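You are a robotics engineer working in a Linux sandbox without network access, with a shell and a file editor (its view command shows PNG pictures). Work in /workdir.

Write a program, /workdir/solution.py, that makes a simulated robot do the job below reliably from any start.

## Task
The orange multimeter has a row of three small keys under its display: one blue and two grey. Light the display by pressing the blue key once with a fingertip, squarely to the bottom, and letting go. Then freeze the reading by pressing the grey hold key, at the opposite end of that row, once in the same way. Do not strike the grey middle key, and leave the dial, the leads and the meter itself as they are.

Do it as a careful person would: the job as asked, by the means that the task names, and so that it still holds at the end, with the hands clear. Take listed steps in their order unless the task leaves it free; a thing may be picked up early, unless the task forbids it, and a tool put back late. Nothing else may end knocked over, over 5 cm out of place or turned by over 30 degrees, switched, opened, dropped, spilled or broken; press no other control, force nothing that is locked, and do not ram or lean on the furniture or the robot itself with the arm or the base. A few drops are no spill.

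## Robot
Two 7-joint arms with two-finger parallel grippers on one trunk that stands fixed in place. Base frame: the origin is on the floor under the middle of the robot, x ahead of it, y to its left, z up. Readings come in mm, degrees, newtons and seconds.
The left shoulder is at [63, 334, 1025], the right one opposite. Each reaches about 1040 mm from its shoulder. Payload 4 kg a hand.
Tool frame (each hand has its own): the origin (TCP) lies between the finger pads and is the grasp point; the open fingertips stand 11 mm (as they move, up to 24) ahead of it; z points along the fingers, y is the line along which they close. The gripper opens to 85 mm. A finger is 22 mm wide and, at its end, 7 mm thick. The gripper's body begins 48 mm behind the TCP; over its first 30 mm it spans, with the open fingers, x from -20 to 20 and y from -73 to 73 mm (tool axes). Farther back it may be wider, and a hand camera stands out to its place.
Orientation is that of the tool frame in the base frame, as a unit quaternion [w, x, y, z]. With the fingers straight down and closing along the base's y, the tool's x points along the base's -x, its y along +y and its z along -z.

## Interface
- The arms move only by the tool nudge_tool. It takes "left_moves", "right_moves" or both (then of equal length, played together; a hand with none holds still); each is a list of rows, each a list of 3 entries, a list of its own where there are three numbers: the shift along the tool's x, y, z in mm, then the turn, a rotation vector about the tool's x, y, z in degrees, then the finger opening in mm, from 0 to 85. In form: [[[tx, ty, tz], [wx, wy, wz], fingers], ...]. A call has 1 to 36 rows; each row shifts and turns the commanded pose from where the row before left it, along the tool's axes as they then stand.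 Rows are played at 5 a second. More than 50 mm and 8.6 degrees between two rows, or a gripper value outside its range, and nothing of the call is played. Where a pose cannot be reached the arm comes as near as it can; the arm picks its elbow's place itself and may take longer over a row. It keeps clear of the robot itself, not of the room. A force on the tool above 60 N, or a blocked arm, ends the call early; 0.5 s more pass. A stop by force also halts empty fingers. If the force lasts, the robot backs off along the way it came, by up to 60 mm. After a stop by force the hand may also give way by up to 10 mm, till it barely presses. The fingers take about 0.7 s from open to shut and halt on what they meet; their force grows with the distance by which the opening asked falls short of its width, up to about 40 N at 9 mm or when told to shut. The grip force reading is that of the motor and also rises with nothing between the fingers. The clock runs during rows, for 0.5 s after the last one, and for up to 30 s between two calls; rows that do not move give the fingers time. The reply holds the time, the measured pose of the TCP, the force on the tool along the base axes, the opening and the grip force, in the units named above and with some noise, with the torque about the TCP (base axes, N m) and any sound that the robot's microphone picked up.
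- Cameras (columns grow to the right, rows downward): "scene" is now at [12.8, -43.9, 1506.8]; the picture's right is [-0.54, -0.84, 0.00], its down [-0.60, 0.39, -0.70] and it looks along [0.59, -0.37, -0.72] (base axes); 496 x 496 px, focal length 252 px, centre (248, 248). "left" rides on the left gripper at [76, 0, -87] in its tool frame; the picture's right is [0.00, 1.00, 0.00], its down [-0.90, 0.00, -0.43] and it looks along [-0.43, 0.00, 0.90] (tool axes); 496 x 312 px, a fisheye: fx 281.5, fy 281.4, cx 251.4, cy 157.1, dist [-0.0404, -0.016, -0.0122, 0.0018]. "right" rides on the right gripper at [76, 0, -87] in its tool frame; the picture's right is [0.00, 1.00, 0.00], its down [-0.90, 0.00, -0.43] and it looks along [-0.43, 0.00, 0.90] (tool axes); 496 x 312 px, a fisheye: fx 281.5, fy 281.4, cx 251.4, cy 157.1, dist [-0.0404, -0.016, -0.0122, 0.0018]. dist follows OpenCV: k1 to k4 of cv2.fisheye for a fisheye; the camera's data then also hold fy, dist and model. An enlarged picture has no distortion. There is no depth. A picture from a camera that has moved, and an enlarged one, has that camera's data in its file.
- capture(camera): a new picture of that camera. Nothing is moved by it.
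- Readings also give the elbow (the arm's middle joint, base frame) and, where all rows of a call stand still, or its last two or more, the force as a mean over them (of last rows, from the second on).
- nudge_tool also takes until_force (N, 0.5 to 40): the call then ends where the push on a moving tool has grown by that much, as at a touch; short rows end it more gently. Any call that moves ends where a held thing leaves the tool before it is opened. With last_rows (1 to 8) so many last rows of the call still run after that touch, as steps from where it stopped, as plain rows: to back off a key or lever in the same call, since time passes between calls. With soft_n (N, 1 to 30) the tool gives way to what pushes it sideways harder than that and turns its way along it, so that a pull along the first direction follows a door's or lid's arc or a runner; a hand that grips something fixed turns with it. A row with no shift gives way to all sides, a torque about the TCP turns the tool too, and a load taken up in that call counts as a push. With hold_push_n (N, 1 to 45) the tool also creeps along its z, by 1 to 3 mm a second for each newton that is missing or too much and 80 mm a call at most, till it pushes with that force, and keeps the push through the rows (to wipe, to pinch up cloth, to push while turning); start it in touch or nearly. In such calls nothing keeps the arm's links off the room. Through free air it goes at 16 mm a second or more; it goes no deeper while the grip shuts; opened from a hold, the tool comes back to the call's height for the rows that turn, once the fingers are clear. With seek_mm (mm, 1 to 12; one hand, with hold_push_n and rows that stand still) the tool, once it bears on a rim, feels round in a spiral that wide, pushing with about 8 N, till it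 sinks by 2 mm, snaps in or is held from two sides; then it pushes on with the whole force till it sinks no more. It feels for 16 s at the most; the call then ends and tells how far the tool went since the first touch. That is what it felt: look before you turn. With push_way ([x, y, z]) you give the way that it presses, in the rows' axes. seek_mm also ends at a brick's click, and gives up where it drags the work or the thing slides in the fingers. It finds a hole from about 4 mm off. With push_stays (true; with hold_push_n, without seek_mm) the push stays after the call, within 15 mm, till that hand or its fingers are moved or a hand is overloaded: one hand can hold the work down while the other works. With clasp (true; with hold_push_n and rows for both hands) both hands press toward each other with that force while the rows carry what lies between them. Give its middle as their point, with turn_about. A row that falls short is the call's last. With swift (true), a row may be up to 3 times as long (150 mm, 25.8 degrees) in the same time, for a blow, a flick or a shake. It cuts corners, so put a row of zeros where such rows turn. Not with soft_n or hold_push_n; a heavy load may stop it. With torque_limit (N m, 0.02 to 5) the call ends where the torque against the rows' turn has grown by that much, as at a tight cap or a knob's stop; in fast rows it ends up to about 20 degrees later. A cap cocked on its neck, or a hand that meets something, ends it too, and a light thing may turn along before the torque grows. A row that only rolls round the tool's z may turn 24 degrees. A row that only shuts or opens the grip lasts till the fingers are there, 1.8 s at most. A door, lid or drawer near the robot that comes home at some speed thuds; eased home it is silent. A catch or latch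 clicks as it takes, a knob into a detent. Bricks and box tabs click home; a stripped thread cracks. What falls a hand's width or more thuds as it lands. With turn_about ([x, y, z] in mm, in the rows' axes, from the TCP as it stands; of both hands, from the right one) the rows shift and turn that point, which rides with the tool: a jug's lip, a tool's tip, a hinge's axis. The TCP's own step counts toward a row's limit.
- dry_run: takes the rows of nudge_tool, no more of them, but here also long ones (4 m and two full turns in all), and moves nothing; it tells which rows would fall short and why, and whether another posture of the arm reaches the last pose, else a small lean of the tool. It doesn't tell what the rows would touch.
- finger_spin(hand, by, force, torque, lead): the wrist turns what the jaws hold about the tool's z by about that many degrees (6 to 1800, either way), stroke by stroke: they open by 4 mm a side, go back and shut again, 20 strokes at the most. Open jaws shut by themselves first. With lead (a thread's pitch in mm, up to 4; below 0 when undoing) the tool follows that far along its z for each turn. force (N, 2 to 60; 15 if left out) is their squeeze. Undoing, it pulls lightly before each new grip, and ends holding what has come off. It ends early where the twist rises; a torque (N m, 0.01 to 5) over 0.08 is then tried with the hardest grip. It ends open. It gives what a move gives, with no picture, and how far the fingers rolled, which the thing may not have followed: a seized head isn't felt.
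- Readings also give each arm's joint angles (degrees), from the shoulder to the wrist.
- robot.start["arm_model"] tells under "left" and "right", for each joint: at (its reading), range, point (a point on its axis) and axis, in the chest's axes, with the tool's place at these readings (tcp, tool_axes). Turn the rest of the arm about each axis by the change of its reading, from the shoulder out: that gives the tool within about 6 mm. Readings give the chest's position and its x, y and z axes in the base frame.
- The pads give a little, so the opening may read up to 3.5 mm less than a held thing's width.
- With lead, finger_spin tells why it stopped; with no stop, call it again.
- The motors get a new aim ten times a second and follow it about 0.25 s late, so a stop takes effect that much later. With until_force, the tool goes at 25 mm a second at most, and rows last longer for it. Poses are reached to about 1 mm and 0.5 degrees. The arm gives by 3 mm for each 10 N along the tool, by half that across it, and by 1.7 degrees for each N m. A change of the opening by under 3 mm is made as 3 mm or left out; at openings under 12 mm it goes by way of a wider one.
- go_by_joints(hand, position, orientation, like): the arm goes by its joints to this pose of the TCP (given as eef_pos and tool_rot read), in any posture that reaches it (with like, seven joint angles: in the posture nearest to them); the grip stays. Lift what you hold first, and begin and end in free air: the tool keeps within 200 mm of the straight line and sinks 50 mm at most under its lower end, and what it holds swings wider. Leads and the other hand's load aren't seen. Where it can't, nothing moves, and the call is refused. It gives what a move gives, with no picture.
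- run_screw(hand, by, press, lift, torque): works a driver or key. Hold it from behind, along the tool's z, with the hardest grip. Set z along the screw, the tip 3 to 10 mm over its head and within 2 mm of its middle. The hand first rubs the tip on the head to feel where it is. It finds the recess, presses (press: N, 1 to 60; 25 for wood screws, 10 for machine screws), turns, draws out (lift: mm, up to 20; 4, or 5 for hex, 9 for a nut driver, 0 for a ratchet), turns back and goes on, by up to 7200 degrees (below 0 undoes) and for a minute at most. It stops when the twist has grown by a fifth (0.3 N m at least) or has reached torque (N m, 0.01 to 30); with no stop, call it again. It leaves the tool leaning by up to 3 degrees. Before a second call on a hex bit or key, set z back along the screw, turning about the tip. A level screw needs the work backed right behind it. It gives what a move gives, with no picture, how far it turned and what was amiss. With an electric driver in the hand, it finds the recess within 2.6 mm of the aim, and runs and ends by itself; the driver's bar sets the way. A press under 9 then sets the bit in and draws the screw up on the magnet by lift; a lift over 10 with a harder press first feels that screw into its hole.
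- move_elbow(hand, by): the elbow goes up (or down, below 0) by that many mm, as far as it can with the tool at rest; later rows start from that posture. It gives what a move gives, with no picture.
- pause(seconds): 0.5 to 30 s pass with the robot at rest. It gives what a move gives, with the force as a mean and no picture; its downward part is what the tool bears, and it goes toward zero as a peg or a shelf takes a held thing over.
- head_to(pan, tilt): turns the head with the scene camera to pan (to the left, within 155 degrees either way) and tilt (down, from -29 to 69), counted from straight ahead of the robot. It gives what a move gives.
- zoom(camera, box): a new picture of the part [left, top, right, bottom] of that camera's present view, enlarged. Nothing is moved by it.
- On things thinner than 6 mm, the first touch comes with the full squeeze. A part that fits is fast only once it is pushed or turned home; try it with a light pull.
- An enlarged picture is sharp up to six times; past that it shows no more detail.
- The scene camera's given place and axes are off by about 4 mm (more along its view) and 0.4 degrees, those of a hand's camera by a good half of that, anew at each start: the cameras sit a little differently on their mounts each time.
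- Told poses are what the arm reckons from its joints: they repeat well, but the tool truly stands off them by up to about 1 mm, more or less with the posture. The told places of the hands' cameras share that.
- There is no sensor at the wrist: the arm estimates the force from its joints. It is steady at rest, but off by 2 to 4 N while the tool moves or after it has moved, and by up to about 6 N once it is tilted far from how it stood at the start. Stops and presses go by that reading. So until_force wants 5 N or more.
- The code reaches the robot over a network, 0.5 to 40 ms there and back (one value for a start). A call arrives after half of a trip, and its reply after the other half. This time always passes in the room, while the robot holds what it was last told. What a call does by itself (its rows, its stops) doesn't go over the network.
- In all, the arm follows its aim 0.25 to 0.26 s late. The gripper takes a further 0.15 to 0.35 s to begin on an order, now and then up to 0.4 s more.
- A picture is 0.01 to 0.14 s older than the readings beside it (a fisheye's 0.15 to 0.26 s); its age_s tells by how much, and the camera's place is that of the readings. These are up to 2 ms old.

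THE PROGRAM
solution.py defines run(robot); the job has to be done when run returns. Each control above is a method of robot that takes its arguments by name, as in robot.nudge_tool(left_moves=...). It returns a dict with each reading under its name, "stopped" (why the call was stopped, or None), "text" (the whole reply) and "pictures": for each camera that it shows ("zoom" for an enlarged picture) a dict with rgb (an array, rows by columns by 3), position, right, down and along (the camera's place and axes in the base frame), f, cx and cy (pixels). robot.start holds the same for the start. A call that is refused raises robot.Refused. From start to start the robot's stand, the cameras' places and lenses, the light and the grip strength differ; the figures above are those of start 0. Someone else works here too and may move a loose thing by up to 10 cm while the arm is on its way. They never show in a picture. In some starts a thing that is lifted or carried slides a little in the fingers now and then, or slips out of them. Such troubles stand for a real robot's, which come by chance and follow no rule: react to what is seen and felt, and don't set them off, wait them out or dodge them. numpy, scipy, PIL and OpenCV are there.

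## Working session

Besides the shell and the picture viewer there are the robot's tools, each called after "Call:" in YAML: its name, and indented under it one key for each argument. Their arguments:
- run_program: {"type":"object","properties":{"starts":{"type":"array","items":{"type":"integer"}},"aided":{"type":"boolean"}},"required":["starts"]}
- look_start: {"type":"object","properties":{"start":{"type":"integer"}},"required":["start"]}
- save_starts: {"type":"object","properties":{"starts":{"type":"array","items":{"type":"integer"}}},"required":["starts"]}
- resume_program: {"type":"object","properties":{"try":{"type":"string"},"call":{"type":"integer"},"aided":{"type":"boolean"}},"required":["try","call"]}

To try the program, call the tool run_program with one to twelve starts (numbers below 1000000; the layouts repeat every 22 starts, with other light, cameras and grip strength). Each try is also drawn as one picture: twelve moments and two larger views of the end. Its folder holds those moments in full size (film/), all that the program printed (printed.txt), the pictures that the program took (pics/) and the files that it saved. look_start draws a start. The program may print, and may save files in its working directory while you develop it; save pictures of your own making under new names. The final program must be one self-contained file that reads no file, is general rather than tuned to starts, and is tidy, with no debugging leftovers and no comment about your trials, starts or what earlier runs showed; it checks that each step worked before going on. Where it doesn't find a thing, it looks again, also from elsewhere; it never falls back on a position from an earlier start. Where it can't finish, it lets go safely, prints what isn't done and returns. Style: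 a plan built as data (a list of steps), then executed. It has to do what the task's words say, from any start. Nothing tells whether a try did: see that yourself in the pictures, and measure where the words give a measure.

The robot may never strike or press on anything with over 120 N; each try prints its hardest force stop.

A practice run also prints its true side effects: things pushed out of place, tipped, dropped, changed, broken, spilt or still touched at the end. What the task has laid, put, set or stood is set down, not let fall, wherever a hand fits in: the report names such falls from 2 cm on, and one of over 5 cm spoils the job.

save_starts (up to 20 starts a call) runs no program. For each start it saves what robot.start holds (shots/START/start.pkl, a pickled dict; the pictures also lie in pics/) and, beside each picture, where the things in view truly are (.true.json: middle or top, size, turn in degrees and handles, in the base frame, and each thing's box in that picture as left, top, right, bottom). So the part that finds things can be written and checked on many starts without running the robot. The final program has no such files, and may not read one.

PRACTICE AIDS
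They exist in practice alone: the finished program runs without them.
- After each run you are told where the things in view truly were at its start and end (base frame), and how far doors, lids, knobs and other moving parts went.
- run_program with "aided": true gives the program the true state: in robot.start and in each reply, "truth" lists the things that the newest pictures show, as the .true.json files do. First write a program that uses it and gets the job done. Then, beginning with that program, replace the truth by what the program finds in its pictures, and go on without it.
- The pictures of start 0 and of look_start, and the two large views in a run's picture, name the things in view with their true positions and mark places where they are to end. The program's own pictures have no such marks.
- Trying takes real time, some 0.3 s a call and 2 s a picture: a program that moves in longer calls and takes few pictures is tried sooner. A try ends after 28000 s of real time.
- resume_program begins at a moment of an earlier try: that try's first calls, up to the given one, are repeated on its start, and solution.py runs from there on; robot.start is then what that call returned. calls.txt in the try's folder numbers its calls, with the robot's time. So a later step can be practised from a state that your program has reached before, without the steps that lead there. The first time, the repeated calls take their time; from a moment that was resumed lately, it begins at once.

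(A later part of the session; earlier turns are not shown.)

View /workdir/dev/m015.png

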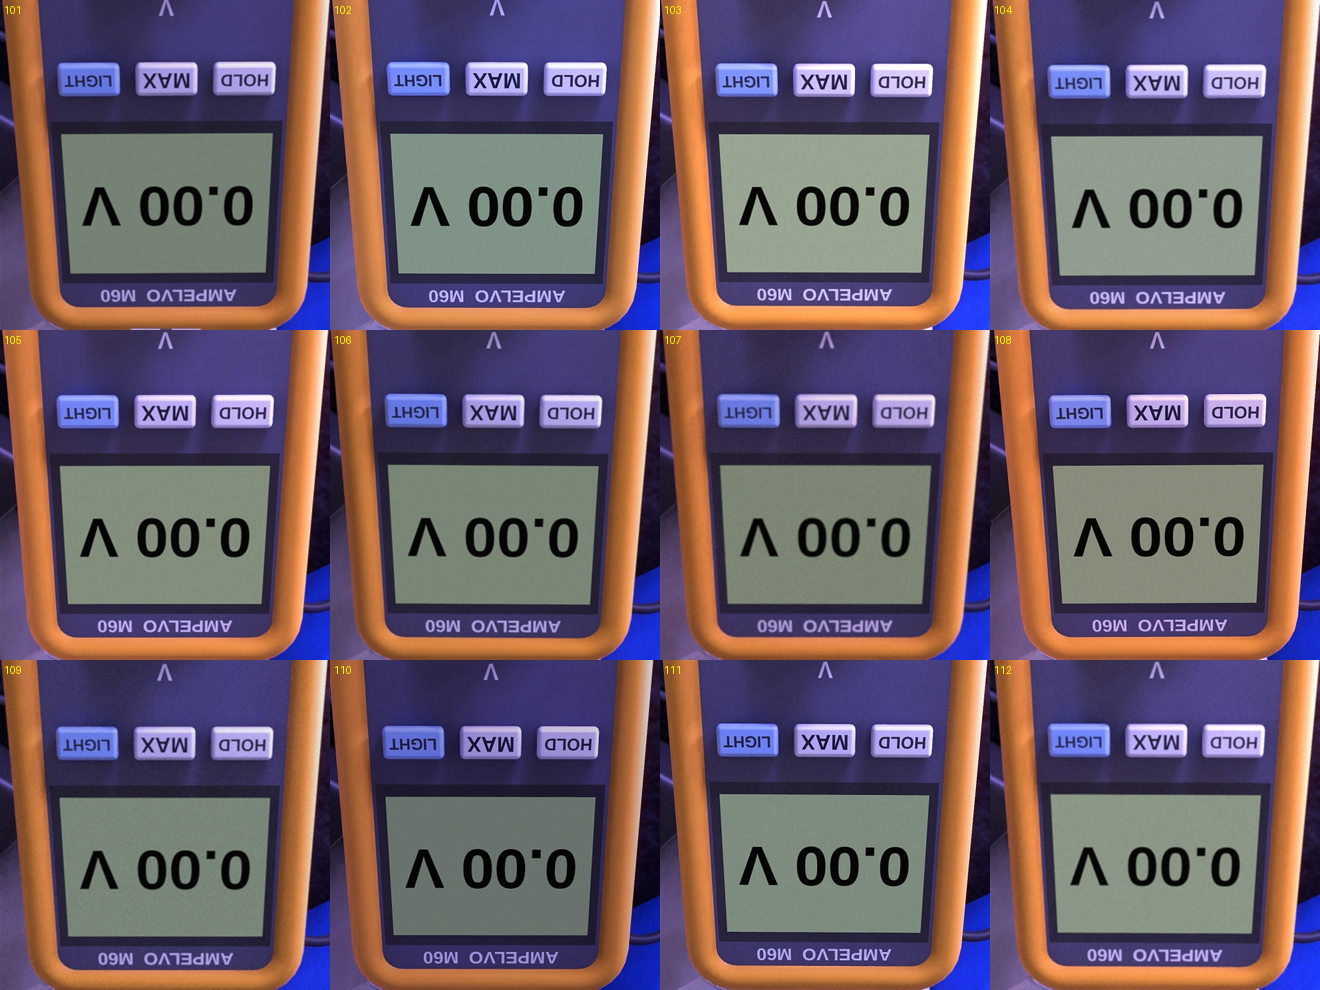

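View /workdir/runs/015_start111/film.png

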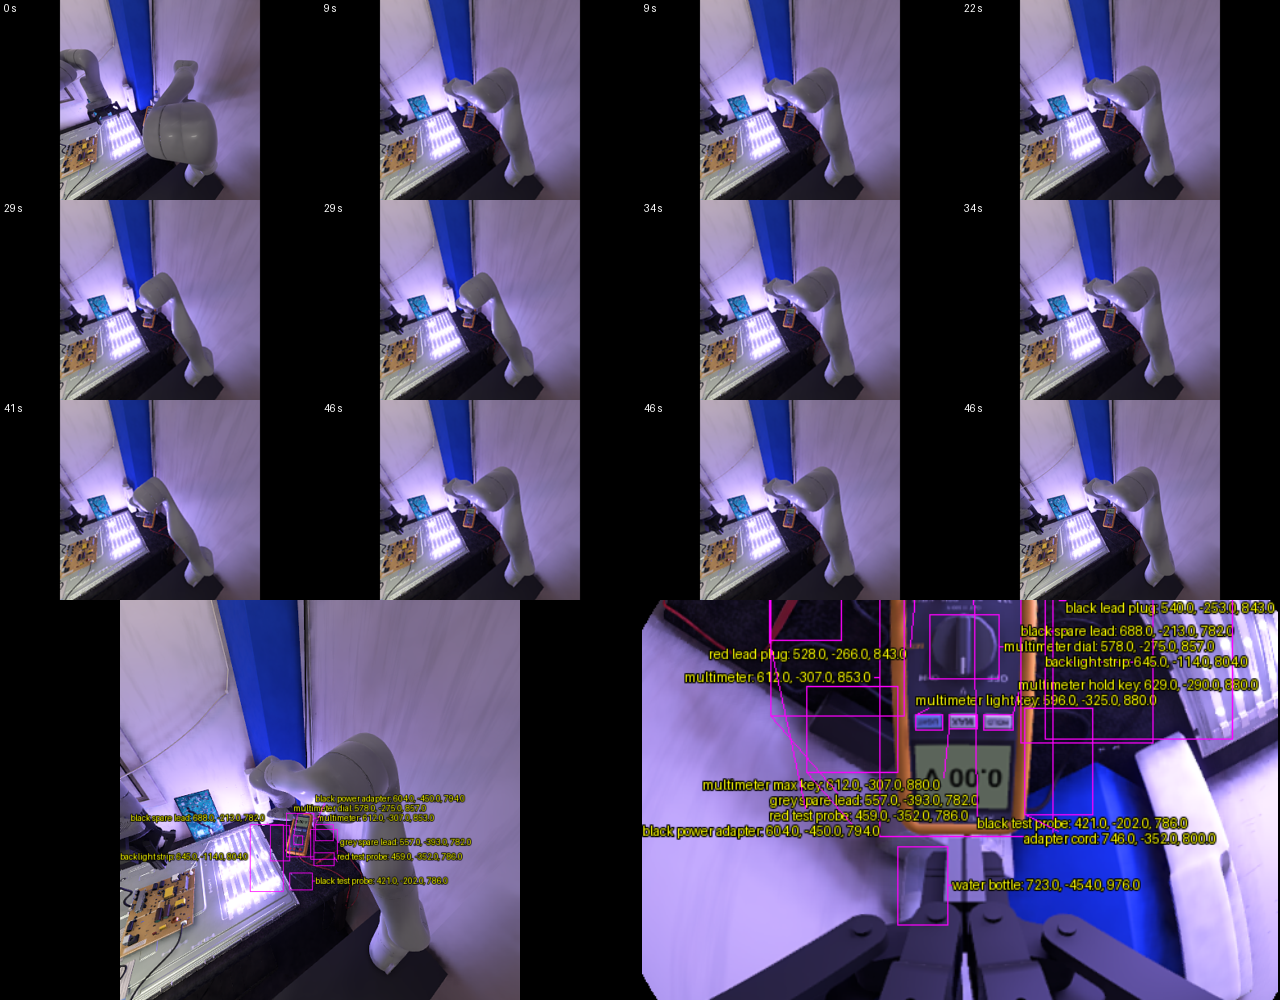

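Call:
run_program:
  starts: [2013,2114,2215,2316,2417,2518,2619,2720,2821,2922,3023,3124]

```text
start 2013: the program ran to its end; ended at 46 s after 35 calls; force stops 0; side effects: none; picture: runs/016_start2013/film.png
truly, at the start (base frame, mm): multimeter light key middle [596.0, -325.0, 881.0], slid to -0.0 (shut 0.0, open 2.0); multimeter hold key middle [629.0, -290.0, 881.0], slid to -0.0 (shut 0.0, open 2.0); multimeter max key middle [612.0, -307.0, 881.0], slid to -0.0 (shut 0.0, open 2.0); red lead plug middle [528.0, -266.0, 843.0], turned -133.0 degrees; red test probe middle [459.0, -351.0, 786.0], turned 95.0 degrees; black test probe middle [422.0, -202.0, 786.0], turned 21.0 degrees; multimeter dial middle [578.0, -275.0, 857.0], turned to 45.0 degrees (shut 0.0, open 135.0); multimeter middle [612.0, -307.0, 853.0], turned -133.0 degrees; red test lead middle [353.0, -385.0, 728.0]; grey spare lead middle [557.0, -393.0, 782.0]; black test lead middle [336.0, -269.0, 689.0]; power board mains plug middle [484.0, 216.0, 824.0], turned -90.0 degrees; backlight strip middle [645.0, -18.0, 804.0], turned -90.0 degrees; backlight strip middle [645.0, 14.0, 804.0], turned -90.0 degrees; backlight strip middle [645.0, 46.0, 804.0], turned -90.0 degrees; lid middle [723.0, -454.0, 1055.0], turned -150.0 degrees
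truly, at the end (base frame, mm): multimeter light key middle [596.0, -325.0, 881.0], slid to -0.0 (shut 0.0, open 2.0); multimeter hold key middle [629.0, -290.0, 881.0], slid to -0.0 (shut 0.0, open 2.0); multimeter max key middle [612.0, -307.0, 881.0], slid to -0.0 (shut 0.0, open 2.0); multimeter dial middle [578.0, -275.0, 857.0], turned to 45.0 degrees (shut 0.0, open 135.0); multimeter middle [612.0, -307.0, 853.0], turned -133.0 degrees; black lead plug middle [540.0, -253.0, 843.0], turned -133.0 degrees; red lead plug middle [528.0, -266.0, 843.0], turned -133.0 degrees; lid middle [723.0, -454.0, 1055.0], turned -150.0 degrees; water bottle middle [723.0, -454.0, 976.0], turned -150.0 degrees; grey spare lead middle [557.0, -393.0, 782.0]; black spare lead middle [688.0, -212.0, 782.0]; red test probe middle [459.0, -351.0, 786.0], turned 95.0 degrees; backlight strip middle [645.0, -114.0, 804.0], turned -90.0 degrees; black test probe middle [422.0, -202.0, 786.0], turned 21.0 degrees; black power adapter middle [604.0, -449.0, 794.0], turned -84.0 degrees; adapter cord middle [746.0, -352.0, 800.0]
truly, parts that move: multimeter light key slides from 0 (shut) to 2 (open) mm: -0 at the start, -0 to 1.5 on the way, -0 at the end; multimeter hold key slides from 0 (shut) to 2 (open) mm: -0 at the start, -0 to 1.5 on the way, -0 at the end; multimeter max key slides from 0 (shut) to 2 (open) mm: -0 at the start, -0 to -0 on the way, -0 at the end; multimeter dial turns from 0 (shut) to 135 (open) degrees: 45 at the start, 45 to 45 on the way, 45 at the end
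Pressed the blue key; clicks heard: 2.
Pressed the hold key; clicks heard: 1.
Done: the display is lit, the hold key has been pressed and the hand is clear.

start 2114: the program ran to its end; ended at 45 s after 34 calls; force stops 0; side effects: none; picture: runs/016_start2114/film.png
truly, at the start (base frame, mm): multimeter light key middle [646.0, -325.0, 881.0], slid to -0.0 (shut 0.0, open 2.0); multimeter hold key middle [679.0, -290.0, 881.0], slid to -0.0 (shut 0.0, open 2.0); multimeter max key middle [662.0, -307.0, 881.0], slid to -0.0 (shut 0.0, open 2.0); red test probe middle [509.0, -351.0, 786.0], turned 95.0 degrees; black test probe middle [472.0, -202.0, 786.0], turned 21.0 degrees; red test lead middle [403.0, -385.0, 728.0]; red lead plug middle [578.0, -266.0, 843.0], turned -133.0 degrees; black test lead middle [386.0, -269.0, 689.0]; multimeter dial middle [628.0, -275.0, 857.0], turned to 45.0 degrees (shut 0.0, open 135.0); grey spare lead middle [607.0, -393.0, 782.0]; multimeter middle [662.0, -307.0, 853.0], turned -133.0 degrees; power board mains plug middle [534.0, 216.0, 824.0], turned -90.0 degrees; backlight strip middle [695.0, -18.0, 804.0], turned -90.0 degrees; backlight strip middle [695.0, -50.0, 804.0], turned -90.0 degrees; backlight strip middle [695.0, 14.0, 804.0], turned -90.0 degrees; backlight strip middle [695.0, -82.0, 804.0], turned -90.0 degrees
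truly, at the end (base frame, mm): multimeter light key middle [646.0, -325.0, 881.0], slid to -0.0 (shut 0.0, open 2.0); multimeter hold key middle [679.0, -289.0, 881.0], slid to -0.0 (shut 0.0, open 2.0); multimeter max key middle [662.0, -307.0, 881.0], slid to -0.0 (shut 0.0, open 2.0); multimeter dial middle [628.0, -275.0, 857.0], turned to 45.0 degrees (shut 0.0, open 135.0); multimeter middle [662.0, -307.0, 853.0], turned -133.0 degrees; black lead plug middle [590.0, -253.0, 843.0], turned -133.0 degrees; red lead plug middle [578.0, -266.0, 843.0], turned -133.0 degrees; lid middle [773.0, -454.0, 1055.0], turned -150.0 degrees; water bottle middle [773.0, -454.0, 976.0], turned -150.0 degrees; grey spare lead middle [607.0, -393.0, 782.0]; black spare lead middle [738.0, -212.0, 782.0]; red test probe middle [509.0, -352.0, 786.0], turned 95.0 degrees; backlight strip middle [695.0, -114.0, 804.0], turned -90.0 degrees; black test probe middle [472.0, -202.0, 786.0], turned 21.0 degrees; black power adapter middle [654.0, -449.0, 794.0], turned -84.0 degrees; adapter cord middle [796.0, -352.0, 800.0]
truly, parts that move: multimeter light key slides from 0 (shut) to 2 (open) mm: -0 at the start, -0 to 1.5 on the way, -0 at the end; multimeter hold key slides from 0 (shut) to 2 (open) mm: -0 at the start, -0 to 1.5 on the way, -0 at the end; multimeter max key slides from 0 (shut) to 2 (open) mm: -0 at the start, -0 to -0 on the way, -0 at the end; multimeter dial turns from 0 (shut) to 135 (open) degrees: 45 at the start, 45 to 45 on the way, 45 at the end
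Pressed the blue key; clicks heard: 1.
Pressed the hold key; clicks heard: 1.
Done: the display is lit, the hold key has been pressed and the hand is clear.

start 2215: the program ran to its end; ended at 41 s after 38 calls; force stops 0; side effects: none; picture: runs/016_start2215/film.png
truly, at the start (base frame, mm): multimeter light key middle [646.0, -325.0, 881.0], slid to -0.0 (shut 0.0, open 2.0); multimeter hold key middle [679.0, -290.0, 881.0], slid to -0.0 (shut 0.0, open 2.0); multimeter max key middle [662.0, -307.0, 881.0], slid to -0.0 (shut 0.0, open 2.0); power board mains plug middle [534.0, 216.0, 824.0], turned -90.0 degrees; black test probe middle [471.0, -202.0, 786.0], turned 21.0 degrees; multimeter dial middle [628.0, -275.0, 857.0], turned to 45.0 degrees (shut 0.0, open 135.0); red test probe middle [509.0, -352.0, 786.0], turned 95.0 degrees; backlight strip middle [695.0, 46.0, 804.0], turned -90.0 degrees; backlight strip middle [695.0, -18.0, 804.0], turned -90.0 degrees; backlight strip middle [695.0, 14.0, 804.0], turned -90.0 degrees; backlight strip middle [695.0, 78.0, 804.0], turned -90.0 degrees; backlight strip middle [695.0, -50.0, 804.0], turned -90.0 degrees; backlight strip middle [695.0, -82.0, 804.0], turned -90.0 degrees; multimeter middle [662.0, -308.0, 853.0], turned -133.0 degrees; backlight strip middle [695.0, -114.0, 804.0], turned -90.0 degrees; red test lead middle [403.0, -385.0, 728.0]
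truly, at the end (base frame, mm): multimeter light key middle [646.0, -325.0, 880.0], slid to -0.0 (shut 0.0, open 2.0); multimeter hold key middle [679.0, -290.0, 880.0], slid to -0.0 (shut 0.0, open 2.0); multimeter max key middle [662.0, -307.0, 880.0], slid to -0.0 (shut 0.0, open 2.0); multimeter dial middle [628.0, -275.0, 857.0], turned to 45.0 degrees (shut 0.0, open 135.0); multimeter middle [662.0, -307.0, 853.0], turned -133.0 degrees; black lead plug middle [590.0, -253.0, 843.0], turned -133.0 degrees; red lead plug middle [578.0, -266.0, 843.0], turned -133.0 degrees; water bottle middle [773.0, -454.0, 976.0], turned -150.0 degrees; grey spare lead middle [607.0, -393.0, 782.0]; black spare lead middle [738.0, -213.0, 782.0]; red test probe middle [509.0, -352.0, 786.0], turned 95.0 degrees; backlight strip middle [695.0, -114.0, 804.0], turned -90.0 degrees; power board mains plug middle [534.0, 216.0, 824.0], turned -90.0 degrees; black test probe middle [471.0, -202.0, 786.0], turned 21.0 degrees; black power adapter middle [654.0, -450.0, 794.0], turned -84.0 degrees; adapter cord middle [796.0, -352.0, 800.0]
truly, parts that move: multimeter light key slides from 0 (shut) to 2 (open) mm: -0 at the start, -0 to 1.5 on the way, -0 at the end; multimeter hold key slides from 0 (shut) to 2 (open) mm: -0 at the start, -0 to 1.5 on the way, -0 at the end; multimeter max key slides from 0 (shut) to 2 (open) mm: -0 at the start, -0 to -0 on the way, -0 at the end; multimeter dial turns from 0 (shut) to 135 (open) degrees: 45 at the start, 45 to 45 on the way, 45 at the end; multimeter tilt stand turns from 0 (shut) to 45 (open) degrees: -0 at the start, -0 to -0 on the way, -0 at the end
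Pressed the blue key; clicks heard: 1.
Pressed the hold key; clicks heard: 1.
Done: the display is lit, the hold key has been pressed and the hand is clear.

start 2316: the program ran to its end; ended at 46 s after 35 calls; force stops 0; side effects: none; picture: runs/016_start2316/film.png
truly, at the start (base frame, mm): multimeter light key middle [696.0, -375.0, 881.0], slid to -0.0 (shut 0.0, open 2.0); multimeter hold key middle [729.0, -340.0, 881.0], slid to -0.0 (shut 0.0, open 2.0); multimeter max key middle [712.0, -357.0, 881.0], slid to -0.0 (shut 0.0, open 2.0); red test probe middle [559.0, -402.0, 786.0], turned 95.0 degrees; red test lead middle [453.0, -435.0, 728.0]; red lead plug middle [628.0, -316.0, 843.0], turned -133.0 degrees; black test probe middle [521.0, -252.0, 786.0], turned 21.0 degrees; multimeter dial middle [678.0, -325.0, 857.0], turned to 45.0 degrees (shut 0.0, open 135.0); grey spare lead middle [657.0, -443.0, 782.0]; multimeter middle [712.0, -358.0, 853.0], turned -133.0 degrees; black test lead middle [436.0, -319.0, 689.0]; power board mains plug middle [584.0, 166.0, 824.0], turned -90.0 degrees; black power adapter middle [704.0, -500.0, 794.0], turned -84.0 degrees; lid middle [823.0, -504.0, 1055.0], turned -150.0 degrees; water bottle middle [823.0, -504.0, 976.0], turned -150.0 degrees; hanging cord plug middle [799.0, -461.0, 857.0], turned 180.0 degrees
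truly, at the end (base frame, mm): multimeter light key middle [696.0, -375.0, 881.0], slid to -0.0 (shut 0.0, open 2.0); multimeter hold key middle [729.0, -340.0, 881.0], slid to -0.0 (shut 0.0, open 2.0); multimeter max key middle [712.0, -357.0, 881.0], slid to -0.0 (shut 0.0, open 2.0); multimeter dial middle [678.0, -325.0, 857.0], turned to 45.0 degrees (shut 0.0, open 135.0); multimeter middle [712.0, -357.0, 853.0], turned -133.0 degrees; black lead plug middle [640.0, -303.0, 843.0], turned -133.0 degrees; red lead plug middle [628.0, -316.0, 843.0], turned -133.0 degrees; lid middle [823.0, -504.0, 1055.0], turned -150.0 degrees; water bottle middle [823.0, -504.0, 976.0], turned -150.0 degrees; grey spare lead middle [657.0, -443.0, 782.0]; black spare lead middle [788.0, -263.0, 782.0]; red test probe middle [559.0, -402.0, 786.0], turned 95.0 degrees; backlight strip middle [745.0, -164.0, 804.0], turned -90.0 degrees; black test probe middle [521.0, -252.0, 786.0], turned 21.0 degrees; black power adapter middle [704.0, -500.0, 794.0], turned -84.0 degrees; adapter cord middle [846.0, -402.0, 800.0]
truly, parts that move: multimeter light key slides from 0 (shut) to 2 (open) mm: -0 at the start, -0 to 1.5 on the way, -0 at the end; multimeter hold key slides from 0 (shut) to 2 (open) mm: -0 at the start, -0 to 1.5 on the way, -0 at the end; multimeter max key slides from 0 (shut) to 2 (open) mm: -0 at the start, -0 to -0 on the way, -0 at the end; multimeter dial turns from 0 (shut) to 135 (open) degrees: 45 at the start, 45 to 45 on the way, 45 at the end; multimeter tilt stand turns from 0 (shut) to 45 (open) degrees: -0 at the start, -0 to -0 on the way, -0 at the end
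Pressed the blue key; clicks heard: 1.
Pressed the hold key; clicks heard: 2.
Done: the display is lit, the hold key has been pressed and the hand is clear.

start 2417: the program ran to its end; ended at 44 s after 34 calls; force stops 0; side effects: none; picture: runs/016_start2417/film.png
truly, at the start (base frame, mm): multimeter light key middle [646.0, -325.0, 881.0], slid to -0.0 (shut 0.0, open 2.0); multimeter hold key middle [679.0, -290.0, 881.0], slid to -0.0 (shut 0.0, open 2.0); multimeter max key middle [662.0, -307.0, 881.0], slid to -0.0 (shut 0.0, open 2.0); red lead plug middle [578.0, -266.0, 843.0], turned -133.0 degrees; multimeter dial middle [628.0, -275.0, 857.0], turned to 45.0 degrees (shut 0.0, open 135.0); black lead plug middle [591.0, -253.0, 843.0], turned -133.0 degrees; red test probe middle [509.0, -352.0, 786.0], turned 95.0 degrees; lid middle [773.0, -454.0, 1055.0], turned -150.0 degrees; multimeter middle [662.0, -308.0, 853.0], turned -133.0 degrees; black test probe middle [471.0, -202.0, 786.0], turned 21.0 degrees; water bottle middle [773.0, -454.0, 976.0], turned -150.0 degrees; grey spare lead middle [607.0, -393.0, 782.0]; power board mains plug middle [534.0, 216.0, 824.0], turned -90.0 degrees; black power adapter middle [654.0, -450.0, 794.0], turned -84.0 degrees; red test lead middle [403.0, -385.0, 728.0]; hanging cord plug middle [749.0, -411.0, 857.0], turned 180.0 degrees
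truly, at the end (base frame, mm): multimeter light key middle [646.0, -325.0, 881.0], slid to -0.0 (shut 0.0, open 2.0); multimeter hold key middle [679.0, -290.0, 880.0], slid to -0.0 (shut 0.0, open 2.0); multimeter max key middle [662.0, -307.0, 881.0], slid to -0.0 (shut 0.0, open 2.0); multimeter dial middle [628.0, -275.0, 857.0], turned to 45.0 degrees (shut 0.0, open 135.0); multimeter middle [662.0, -307.0, 853.0], turned -133.0 degrees; black lead plug middle [590.0, -253.0, 843.0], turned -133.0 degrees; red lead plug middle [578.0, -266.0, 843.0], turned -133.0 degrees; lid middle [773.0, -454.0, 1055.0], turned -150.0 degrees; water bottle middle [773.0, -454.0, 976.0], turned -150.0 degrees; grey spare lead middle [607.0, -393.0, 782.0]; black spare lead middle [738.0, -213.0, 782.0]; red test probe middle [509.0, -352.0, 786.0], turned 95.0 degrees; backlight strip middle [695.0, -114.0, 804.0], turned -90.0 degrees; black test probe middle [471.0, -202.0, 786.0], turned 21.0 degrees; black power adapter middle [654.0, -450.0, 794.0], turned -84.0 degrees; adapter cord middle [796.0, -352.0, 800.0]
truly, parts that move: multimeter light key slides from 0 (shut) to 2 (open) mm: -0 at the start, -0 to 1.5 on the way, -0 at the end; multimeter hold key slides from 0 (shut) to 2 (open) mm: -0 at the start, -0 to 1.5 on the way, -0 at the end; multimeter max key slides from 0 (shut) to 2 (open) mm: -0 at the start, -0 to -0 on the way, -0 at the end; multimeter dial turns from 0 (shut) to 135 (open) degrees: 45 at the start, 45 to 45 on the way, 45 at the end; multimeter tilt stand turns from 0 (shut) to 45 (open) degrees: -0 at the start, -0 to -0 on the way, -0 at the end
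Pressed the blue key; clicks heard: 1.
Pressed the hold key; clicks heard: 1.
Done: the display is lit, the hold key has been pressed and the hand is clear.

start 2518: the program ran to its end; ended at 45 s after 34 calls; force stops 0; side effects: none; picture: runs/016_start2518/film.png
truly, at the start (base frame, mm): multimeter light key middle [646.0, -325.0, 881.0], slid to -0.0 (shut 0.0, open 2.0); multimeter hold key middle [679.0, -290.0, 881.0], slid to -0.0 (shut 0.0, open 2.0); multimeter max key middle [662.0, -307.0, 881.0], slid to -0.0 (shut 0.0, open 2.0); backlight strip middle [695.0, -18.0, 804.0], turned -90.0 degrees; backlight strip middle [695.0, -50.0, 804.0], turned -90.0 degrees; backlight strip middle [695.0, -82.0, 804.0], turned -90.0 degrees; black lead plug middle [591.0, -253.0, 843.0], turned -133.0 degrees; backlight strip middle [695.0, 14.0, 804.0], turned -90.0 degrees; backlight strip middle [695.0, -114.0, 804.0], turned -90.0 degrees; backlight strip middle [695.0, 46.0, 804.0], turned -90.0 degrees; red lead plug middle [578.0, -266.0, 843.0], turned -133.0 degrees; multimeter dial middle [628.0, -275.0, 857.0], turned to 45.0 degrees (shut 0.0, open 135.0); backlight strip middle [695.0, 78.0, 804.0], turned -90.0 degrees; black test probe middle [471.0, -202.0, 786.0], turned 21.0 degrees; red test probe middle [509.0, -352.0, 786.0], turned 95.0 degrees; power board mains plug middle [534.0, 216.0, 824.0], turned -90.0 degrees
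truly, at the end (base frame, mm): multimeter light key middle [646.0, -325.0, 881.0], slid to -0.0 (shut 0.0, open 2.0); multimeter hold key middle [679.0, -290.0, 881.0], slid to -0.0 (shut 0.0, open 2.0); multimeter max key middle [662.0, -307.0, 881.0], slid to -0.0 (shut 0.0, open 2.0); multimeter dial middle [628.0, -275.0, 857.0], turned to 45.0 degrees (shut 0.0, open 135.0); multimeter middle [662.0, -307.0, 853.0], turned -133.0 degrees; black lead plug middle [590.0, -253.0, 843.0], turned -133.0 degrees; red lead plug middle [578.0, -266.0, 843.0], turned -133.0 degrees; lid middle [773.0, -454.0, 1055.0], turned -150.0 degrees; power board mains plug middle [534.0, 216.0, 824.0], turned -90.0 degrees; water bottle middle [773.0, -454.0, 976.0], turned -150.0 degrees; grey spare lead middle [607.0, -393.0, 782.0]; black spare lead middle [738.0, -213.0, 782.0]; red test probe middle [509.0, -352.0, 786.0], turned 95.0 degrees; backlight strip middle [695.0, -114.0, 804.0], turned -90.0 degrees; black test probe middle [471.0, -202.0, 786.0], turned 21.0 degrees; black power adapter middle [654.0, -450.0, 794.0], turned -84.0 degrees
truly, parts that move: multimeter light key slides from 0 (shut) to 2 (open) mm: -0 at the start, -0 to 1.5 on the way, -0 at the end; multimeter hold key slides from 0 (shut) to 2 (open) mm: -0 at the start, -0 to 1.5 on the way, -0 at the end; multimeter max key slides from 0 (shut) to 2 (open) mm: -0 at the start, -0 to -0 on the way, -0 at the end; multimeter dial turns from 0 (shut) to 135 (open) degrees: 45 at the start, 45 to 45 on the way, 45 at the end
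Pressed the blue key; clicks heard: 1.
Pressed the hold key; clicks heard: 1.
Done: the display is lit, the hold key has been pressed and the hand is clear.

start 2619: the program ran to its end; ended at 45 s after 34 calls; force stops 0; side effects: none; picture: runs/016_start2619/film.png
truly, at the start (base frame, mm): multimeter light key middle [596.0, -325.0, 881.0], slid to -0.0 (shut 0.0, open 2.0); multimeter hold key middle [629.0, -290.0, 881.0], slid to -0.0 (shut 0.0, open 2.0); multimeter max key middle [612.0, -307.0, 881.0], slid to -0.0 (shut 0.0, open 2.0); backlight strip middle [645.0, -18.0, 804.0], turned -90.0 degrees; backlight strip middle [645.0, 14.0, 804.0], turned -90.0 degrees; backlight strip middle [645.0, 46.0, 804.0], turned -90.0 degrees; backlight strip middle [645.0, -50.0, 804.0], turned -90.0 degrees; backlight strip middle [645.0, 78.0, 804.0], turned -90.0 degrees; backlight strip middle [645.0, -82.0, 804.0], turned -90.0 degrees; backlight strip middle [645.0, -114.0, 804.0], turned -90.0 degrees; red test probe middle [459.0, -351.0, 786.0], turned 95.0 degrees; red lead plug middle [528.0, -266.0, 843.0], turned -133.0 degrees; black test probe middle [422.0, -202.0, 786.0], turned 21.0 degrees; black lead plug middle [541.0, -253.0, 843.0], turned -133.0 degrees; power board mains plug middle [484.0, 216.0, 824.0], turned -90.0 degrees; red test lead middle [353.0, -385.0, 728.0]
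truly, at the end (base frame, mm): multimeter light key middle [596.0, -325.0, 881.0], slid to -0.0 (shut 0.0, open 2.0); multimeter hold key middle [629.0, -289.0, 880.0], slid to -0.0 (shut 0.0, open 2.0); multimeter max key middle [612.0, -307.0, 881.0], slid to -0.0 (shut 0.0, open 2.0); multimeter dial middle [578.0, -275.0, 857.0], turned to 45.0 degrees (shut 0.0, open 135.0); multimeter middle [612.0, -307.0, 853.0], turned -133.0 degrees; black lead plug middle [540.0, -253.0, 843.0], turned -133.0 degrees; red lead plug middle [528.0, -266.0, 843.0], turned -133.0 degrees; lid middle [723.0, -454.0, 1055.0], turned -150.0 degrees; water bottle middle [723.0, -454.0, 976.0], turned -150.0 degrees; power board mains plug middle [484.0, 216.0, 824.0], turned -90.0 degrees; grey spare lead middle [557.0, -393.0, 782.0]; black spare lead middle [688.0, -212.0, 782.0]; red test probe middle [459.0, -351.0, 786.0], turned 95.0 degrees; backlight strip middle [645.0, -114.0, 804.0], turned -90.0 degrees; brown power board middle [598.0, 285.0, 823.0], turned -90.0 degrees; black test probe middle [422.0, -202.0, 786.0], turned 21.0 degrees
truly, parts that move: multimeter light key slides from 0 (shut) to 2 (open) mm: -0 at the start, -0 to 1.5 on the way, -0 at the end; multimeter hold key slides from 0 (shut) to 2 (open) mm: -0 at the start, -0 to 1.5 on the way, -0 at the end; multimeter max key slides from 0 (shut) to 2 (open) mm: -0 at the start, -0 to -0 on the way, -0 at the end; multimeter dial turns from 0 (shut) to 135 (open) degrees: 45 at the start, 45 to 45 on the way, 45 at the end
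Pressed the blue key; clicks heard: 1.
Pressed the hold key; clicks heard: 1.
Done: the display is lit, the hold key has been pressed and the hand is clear.

start 2720: the program ran to its end; ended at 45 s after 34 calls; force stops 0; side effects: none; picture: runs/016_start2720/film.png
truly, at the start (base frame, mm): multimeter light key middle [646.0, -325.0, 881.0], slid to -0.0 (shut 0.0, open 2.0); multimeter hold key middle [679.0, -290.0, 881.0], slid to -0.0 (shut 0.0, open 2.0); multimeter max key middle [662.0, -307.0, 881.0], slid to -0.0 (shut 0.0, open 2.0); red test probe middle [509.0, -351.0, 786.0], turned 95.0 degrees; multimeter dial middle [628.0, -275.0, 857.0], turned to 45.0 degrees (shut 0.0, open 135.0); lid middle [773.0, -454.0, 1055.0], turned -150.0 degrees; multimeter middle [662.0, -307.0, 853.0], turned -133.0 degrees; black test probe middle [472.0, -202.0, 786.0], turned 21.0 degrees; red test lead middle [403.0, -385.0, 728.0]; grey spare lead middle [607.0, -393.0, 782.0]; water bottle middle [773.0, -454.0, 976.0], turned -150.0 degrees; backlight strip middle [695.0, -18.0, 804.0], turned -90.0 degrees; backlight strip middle [695.0, 14.0, 804.0], turned -90.0 degrees; backlight strip middle [695.0, 46.0, 804.0], turned -90.0 degrees; backlight strip middle [695.0, -50.0, 804.0], turned -90.0 degrees; backlight strip middle [695.0, -82.0, 804.0], turned -90.0 degrees
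truly, at the end (base frame, mm): multimeter light key middle [646.0, -325.0, 881.0], slid to -0.0 (shut 0.0, open 2.0); multimeter hold key middle [679.0, -289.0, 881.0], slid to -0.0 (shut 0.0, open 2.0); multimeter max key middle [662.0, -307.0, 881.0], slid to -0.0 (shut 0.0, open 2.0); multimeter dial middle [628.0, -275.0, 857.0], turned to 45.0 degrees (shut 0.0, open 135.0); multimeter middle [663.0, -307.0, 853.0], turned -133.0 degrees; black lead plug middle [591.0, -253.0, 843.0], turned -133.0 degrees; red lead plug middle [578.0, -266.0, 843.0], turned -133.0 degrees; lid middle [773.0, -454.0, 1055.0], turned -150.0 degrees; water bottle middle [773.0, -454.0, 976.0], turned -150.0 degrees; grey spare lead middle [607.0, -393.0, 782.0]; black spare lead middle [738.0, -212.0, 782.0]; red test probe middle [509.0, -351.0, 786.0], turned 95.0 degrees; backlight strip middle [695.0, -114.0, 804.0], turned -90.0 degrees; black test probe middle [472.0, -202.0, 786.0], turned 21.0 degrees; black power adapter middle [654.0, -449.0, 794.0], turned -84.0 degrees; adapter cord middle [796.0, -352.0, 800.0]
truly, parts that move: multimeter light key slides from 0 (shut) to 2 (open) mm: -0 at the start, -0 to 1.5 on the way, -0 at the end; multimeter hold key slides from 0 (shut) to 2 (open) mm: -0 at the start, -0 to 1.5 on the way, -0 at the end; multimeter max key slides from 0 (shut) to 2 (open) mm: -0 at the start, -0 to -0 on the way, -0 at the end; multimeter dial turns from 0 (shut) to 135 (open) degrees: 45 at the start, 45 to 45 on the way, 45 at the end
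Pressed the blue key; clicks heard: 1.
Pressed the hold key; clicks heard: 1.
Done: the display is lit, the hold key has been pressed and the hand is clear.

start 2821: the program ran to its end; ended at 46 s after 34 calls; force stops 0; side effects: none; picture: runs/016_start2821/film.png
truly, at the start (base frame, mm): multimeter light key middle [646.0, -325.0, 881.0], slid to -0.0 (shut 0.0, open 2.0); multimeter hold key middle [679.0, -290.0, 881.0], slid to -0.0 (shut 0.0, open 2.0); multimeter max key middle [662.0, -307.0, 881.0], slid to -0.0 (shut 0.0, open 2.0); backlight strip middle [695.0, -18.0, 804.0], turned -90.0 degrees; backlight strip middle [695.0, -50.0, 804.0], turned -90.0 degrees; backlight strip middle [695.0, -82.0, 804.0], turned -90.0 degrees; backlight strip middle [695.0, 14.0, 804.0], turned -90.0 degrees; black lead plug middle [591.0, -253.0, 843.0], turned -133.0 degrees; backlight strip middle [695.0, 46.0, 804.0], turned -90.0 degrees; backlight strip middle [695.0, -114.0, 804.0], turned -90.0 degrees; red lead plug middle [578.0, -266.0, 843.0], turned -133.0 degrees; multimeter dial middle [628.0, -275.0, 857.0], turned to 45.0 degrees (shut 0.0, open 135.0); backlight strip middle [695.0, 78.0, 804.0], turned -90.0 degrees; black test probe middle [472.0, -202.0, 786.0], turned 21.0 degrees; red test probe middle [509.0, -351.0, 786.0], turned 95.0 degrees; power board mains plug middle [534.0, 216.0, 824.0], turned -90.0 degrees
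truly, at the end (base frame, mm): multimeter light key middle [646.0, -325.0, 881.0], slid to -0.0 (shut 0.0, open 2.0); multimeter hold key middle [679.0, -290.0, 881.0], slid to -0.0 (shut 0.0, open 2.0); multimeter max key middle [662.0, -307.0, 881.0], slid to -0.0 (shut 0.0, open 2.0); multimeter dial middle [628.0, -275.0, 857.0], turned to 45.0 degrees (shut 0.0, open 135.0); multimeter middle [662.0, -307.0, 853.0], turned -133.0 degrees; black lead plug middle [590.0, -253.0, 843.0], turned -133.0 degrees; red lead plug middle [578.0, -266.0, 843.0], turned -133.0 degrees; lid middle [773.0, -454.0, 1055.0], turned -150.0 degrees; water bottle middle [773.0, -454.0, 976.0], turned -150.0 degrees; power board mains plug middle [534.0, 216.0, 824.0], turned -90.0 degrees; grey spare lead middle [607.0, -393.0, 782.0]; black spare lead middle [738.0, -212.0, 782.0]; red test probe middle [509.0, -352.0, 786.0], turned 95.0 degrees; backlight strip middle [695.0, -114.0, 804.0], turned -90.0 degrees; black test probe middle [472.0, -202.0, 786.0], turned 21.0 degrees; black power adapter middle [654.0, -449.0, 794.0], turned -84.0 degrees
truly, parts that move: multimeter light key slides from 0 (shut) to 2 (open) mm: -0 at the start, -0 to 1.5 on the way, -0 at the end; multimeter hold key slides from 0 (shut) to 2 (open) mm: -0 at the start, -0 to 1.5 on the way, -0 at the end; multimeter max key slides from 0 (shut) to 2 (open) mm: -0 at the start, -0 to -0 on the way, -0 at the end; multimeter dial turns from 0 (shut) to 135 (open) degrees: 45 at the start, 45 to 45 on the way, 45 at the end
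Pressed the blue key; clicks heard: 1.
Pressed the hold key; clicks heard: 2.
Done: the display is lit, the hold key has been pressed and the hand is clear.

start 2922: the program ran to its end; ended at 40 s after 34 calls; force stops 0; side effects: none; picture: runs/016_start2922/film.png
truly, at the start (base frame, mm): multimeter light key middle [646.0, -325.0, 881.0], slid to -0.0 (shut 0.0, open 2.0); multimeter hold key middle [679.0, -290.0, 881.0], slid to -0.0 (shut 0.0, open 2.0); multimeter max key middle [662.0, -307.0, 881.0], slid to -0.0 (shut 0.0, open 2.0); backlight strip middle [695.0, -18.0, 804.0], turned -90.0 degrees; backlight strip middle [695.0, 14.0, 804.0], turned -90.0 degrees; backlight strip middle [695.0, 46.0, 804.0], turned -90.0 degrees; backlight strip middle [695.0, -50.0, 804.0], turned -90.0 degrees; power board mains plug middle [534.0, 216.0, 824.0], turned -90.0 degrees; backlight strip middle [695.0, 78.0, 804.0], turned -90.0 degrees; backlight strip middle [695.0, -82.0, 804.0], turned -90.0 degrees; backlight strip middle [695.0, -114.0, 804.0], turned -90.0 degrees; black lead plug middle [591.0, -253.0, 843.0], turned -133.0 degrees; red lead plug middle [578.0, -266.0, 843.0], turned -133.0 degrees; multimeter dial middle [628.0, -275.0, 857.0], turned to 45.0 degrees (shut 0.0, open 135.0); black test probe middle [471.0, -202.0, 786.0], turned 21.0 degrees; brown power board middle [648.0, 285.0, 823.0], turned -90.0 degrees
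truly, at the end (base frame, mm): multimeter light key middle [646.0, -325.0, 881.0], slid to -0.0 (shut 0.0, open 2.0); multimeter hold key middle [679.0, -290.0, 881.0], slid to -0.0 (shut 0.0, open 2.0); multimeter max key middle [662.0, -307.0, 881.0], slid to -0.0 (shut 0.0, open 2.0); multimeter dial middle [628.0, -275.0, 857.0], turned to 45.0 degrees (shut 0.0, open 135.0); multimeter middle [662.0, -307.0, 853.0], turned -133.0 degrees; black lead plug middle [590.0, -253.0, 843.0], turned -133.0 degrees; red lead plug middle [578.0, -266.0, 843.0], turned -133.0 degrees; lid middle [773.0, -454.0, 1055.0], turned -150.0 degrees; water bottle middle [773.0, -454.0, 976.0], turned -150.0 degrees; power board mains plug middle [534.0, 216.0, 824.0], turned -90.0 degrees; grey spare lead middle [607.0, -393.0, 782.0]; black spare lead middle [738.0, -213.0, 782.0]; red test probe middle [509.0, -352.0, 786.0], turned 95.0 degrees; backlight strip middle [695.0, -114.0, 804.0], turned -90.0 degrees; black test probe middle [471.0, -202.0, 786.0], turned 21.0 degrees; black power adapter middle [654.0, -450.0, 794.0], turned -84.0 degrees
truly, parts that move: multimeter light key slides from 0 (shut) to 2 (open) mm: -0 at the start, -0 to 1.5 on the way, -0 at the end; multimeter hold key slides from 0 (shut) to 2 (open) mm: -0 at the start, -0 to 1.5 on the way, -0 at the end; multimeter max key slides from 0 (shut) to 2 (open) mm: -0 at the start, -0 to -0 on the way, -0 at the end; multimeter dial turns from 0 (shut) to 135 (open) degrees: 45 at the start, 45 to 45 on the way, 45 at the end
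Pressed the blue key; clicks heard: 1.
Pressed the hold key; clicks heard: 1.
Done: the display is lit, the hold key has been pressed and the hand is clear.

start 3023: the program ran to its end; ended at 46 s after 35 calls; force stops 0; side effects: none; picture: runs/016_start3023/film.png
truly, at the start (base frame, mm): multimeter light key middle [596.0, -325.0, 881.0], slid to -0.0 (shut 0.0, open 2.0); multimeter hold key middle [629.0, -290.0, 881.0], slid to -0.0 (shut 0.0, open 2.0); multimeter max key middle [612.0, -307.0, 881.0], slid to -0.0 (shut 0.0, open 2.0); red test probe middle [459.0, -352.0, 786.0], turned 95.0 degrees; red lead plug middle [528.0, -266.0, 843.0], turned -133.0 degrees; power board mains plug middle [484.0, 216.0, 824.0], turned -90.0 degrees; black test probe middle [421.0, -202.0, 786.0], turned 21.0 degrees; multimeter dial middle [578.0, -275.0, 857.0], turned to 45.0 degrees (shut 0.0, open 135.0); red test lead middle [353.0, -385.0, 728.0]; backlight strip middle [645.0, 46.0, 804.0], turned -90.0 degrees; backlight strip middle [645.0, 14.0, 804.0], turned -90.0 degrees; backlight strip middle [645.0, 78.0, 804.0], turned -90.0 degrees; backlight strip middle [645.0, -18.0, 804.0], turned -90.0 degrees; multimeter middle [612.0, -308.0, 853.0], turned -133.0 degrees; backlight strip middle [645.0, -50.0, 804.0], turned -90.0 degrees; backlight strip middle [645.0, -82.0, 804.0], turned -90.0 degrees
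truly, at the end (base frame, mm): multimeter light key middle [596.0, -325.0, 881.0], slid to -0.0 (shut 0.0, open 2.0); multimeter hold key middle [629.0, -290.0, 880.0], slid to -0.0 (shut 0.0, open 2.0); multimeter max key middle [612.0, -307.0, 881.0], slid to -0.0 (shut 0.0, open 2.0); multimeter dial middle [578.0, -275.0, 857.0], turned to 45.0 degrees (shut 0.0, open 135.0); multimeter middle [612.0, -307.0, 853.0], turned -133.0 degrees; black lead plug middle [540.0, -253.0, 843.0], turned -133.0 degrees; red lead plug middle [528.0, -266.0, 843.0], turned -133.0 degrees; lid middle [723.0, -454.0, 1055.0], turned -150.0 degrees; water bottle middle [723.0, -454.0, 976.0], turned -150.0 degrees; grey spare lead middle [557.0, -393.0, 782.0]; black spare lead middle [688.0, -213.0, 782.0]; red test probe middle [459.0, -352.0, 786.0], turned 95.0 degrees; backlight strip middle [645.0, -114.0, 804.0], turned -90.0 degrees; black test probe middle [421.0, -202.0, 786.0], turned 21.0 degrees; black power adapter middle [604.0, -450.0, 794.0], turned -84.0 degrees; adapter cord middle [746.0, -352.0, 800.0]
truly, parts that move: multimeter light key slides from 0 (shut) to 2 (open) mm: -0 at the start, -0 to 1.5 on the way, -0 at the end; multimeter hold key slides from 0 (shut) to 2 (open) mm: -0 at the start, -0 to 1.5 on the way, -0 at the end; multimeter max key slides from 0 (shut) to 2 (open) mm: -0 at the start, -0 to -0 on the way, -0 at the end; multimeter dial turns from 0 (shut) to 135 (open) degrees: 45 at the start, 45 to 45 on the way, 45 at the end
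Pressed the blue key; clicks heard: 2.
Pressed the hold key; clicks heard: 1.
Done: the display is lit, the hold key has been pressed and the hand is clear.

start 3124: the program ran to its end; ended at 44 s after 37 calls; force stops 0; side effects: none; picture: runs/016_start3124/film.png
truly, at the start (base frame, mm): multimeter light key middle [696.0, -375.0, 881.0], slid to -0.0 (shut 0.0, open 2.0); multimeter hold key middle [729.0, -340.0, 881.0], slid to -0.0 (shut 0.0, open 2.0); multimeter max key middle [712.0, -357.0, 881.0], slid to -0.0 (shut 0.0, open 2.0); red test probe middle [559.0, -401.0, 786.0], turned 95.0 degrees; power board mains plug middle [584.0, 166.0, 824.0], turned -90.0 degrees; red lead plug middle [628.0, -316.0, 843.0], turned -133.0 degrees; backlight strip middle [745.0, -68.0, 804.0], turned -90.0 degrees; backlight strip middle [745.0, -36.0, 804.0], turned -90.0 degrees; backlight strip middle [745.0, -4.0, 804.0], turned -90.0 degrees; black lead plug middle [641.0, -303.0, 843.0], turned -133.0 degrees; backlight strip middle [745.0, -100.0, 804.0], turned -90.0 degrees; red test lead middle [453.0, -435.0, 728.0]; black test probe middle [522.0, -252.0, 786.0], turned 21.0 degrees; multimeter dial middle [678.0, -325.0, 857.0], turned to 45.0 degrees (shut 0.0, open 135.0); backlight strip middle [745.0, -132.0, 804.0], turned -90.0 degrees; backlight strip middle [745.0, 28.0, 804.0], turned -90.0 degrees
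truly, at the end (base frame, mm): multimeter light key middle [696.0, -375.0, 881.0], slid to -0.0 (shut 0.0, open 2.0); multimeter hold key middle [729.0, -339.0, 880.0], slid to -0.0 (shut 0.0, open 2.0); multimeter max key middle [712.0, -357.0, 880.0], slid to -0.0 (shut 0.0, open 2.0); multimeter dial middle [678.0, -325.0, 857.0], turned to 45.0 degrees (shut 0.0, open 135.0); multimeter middle [713.0, -357.0, 853.0], turned -133.0 degrees; black lead plug middle [640.0, -302.0, 843.0], turned -133.0 degrees; red lead plug middle [628.0, -316.0, 843.0], turned -133.0 degrees; lid middle [823.0, -504.0, 1055.0], turned -150.0 degrees; water bottle middle [823.0, -504.0, 976.0], turned -150.0 degrees; power board mains plug middle [584.0, 166.0, 824.0], turned -90.0 degrees; grey spare lead middle [657.0, -443.0, 782.0]; black spare lead middle [788.0, -262.0, 782.0]; red test probe middle [559.0, -401.0, 786.0], turned 95.0 degrees; backlight strip middle [745.0, -164.0, 804.0], turned -90.0 degrees; black test probe middle [522.0, -252.0, 786.0], turned 21.0 degrees; black power adapter middle [704.0, -499.0, 794.0], turned -84.0 degrees
truly, parts that move: multimeter light key slides from 0 (shut) to 2 (open) mm: -0 at the start, -0 to 1.5 on the way, -0 at the end; multimeter hold key slides from 0 (shut) to 2 (open) mm: -0 at the start, -0 to 1.5 on the way, -0 at the end; multimeter max key slides from 0 (shut) to 2 (open) mm: -0 at the start, -0 to -0 on the way, -0 at the end; multimeter dial turns from 0 (shut) to 135 (open) degrees: 45 at the start, 45 to 45 on the way, 45 at the end; multimeter tilt stand turns from 0 (shut) to 45 (open) degrees: -0 at the start, -0 to -0 on the way, -0 at the end
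Pressed the blue key; clicks heard: 1.
Pressed the hold key; clicks heard: 1.
Done: the display is lit, the hold key has been pressed and the hand is clear.
```

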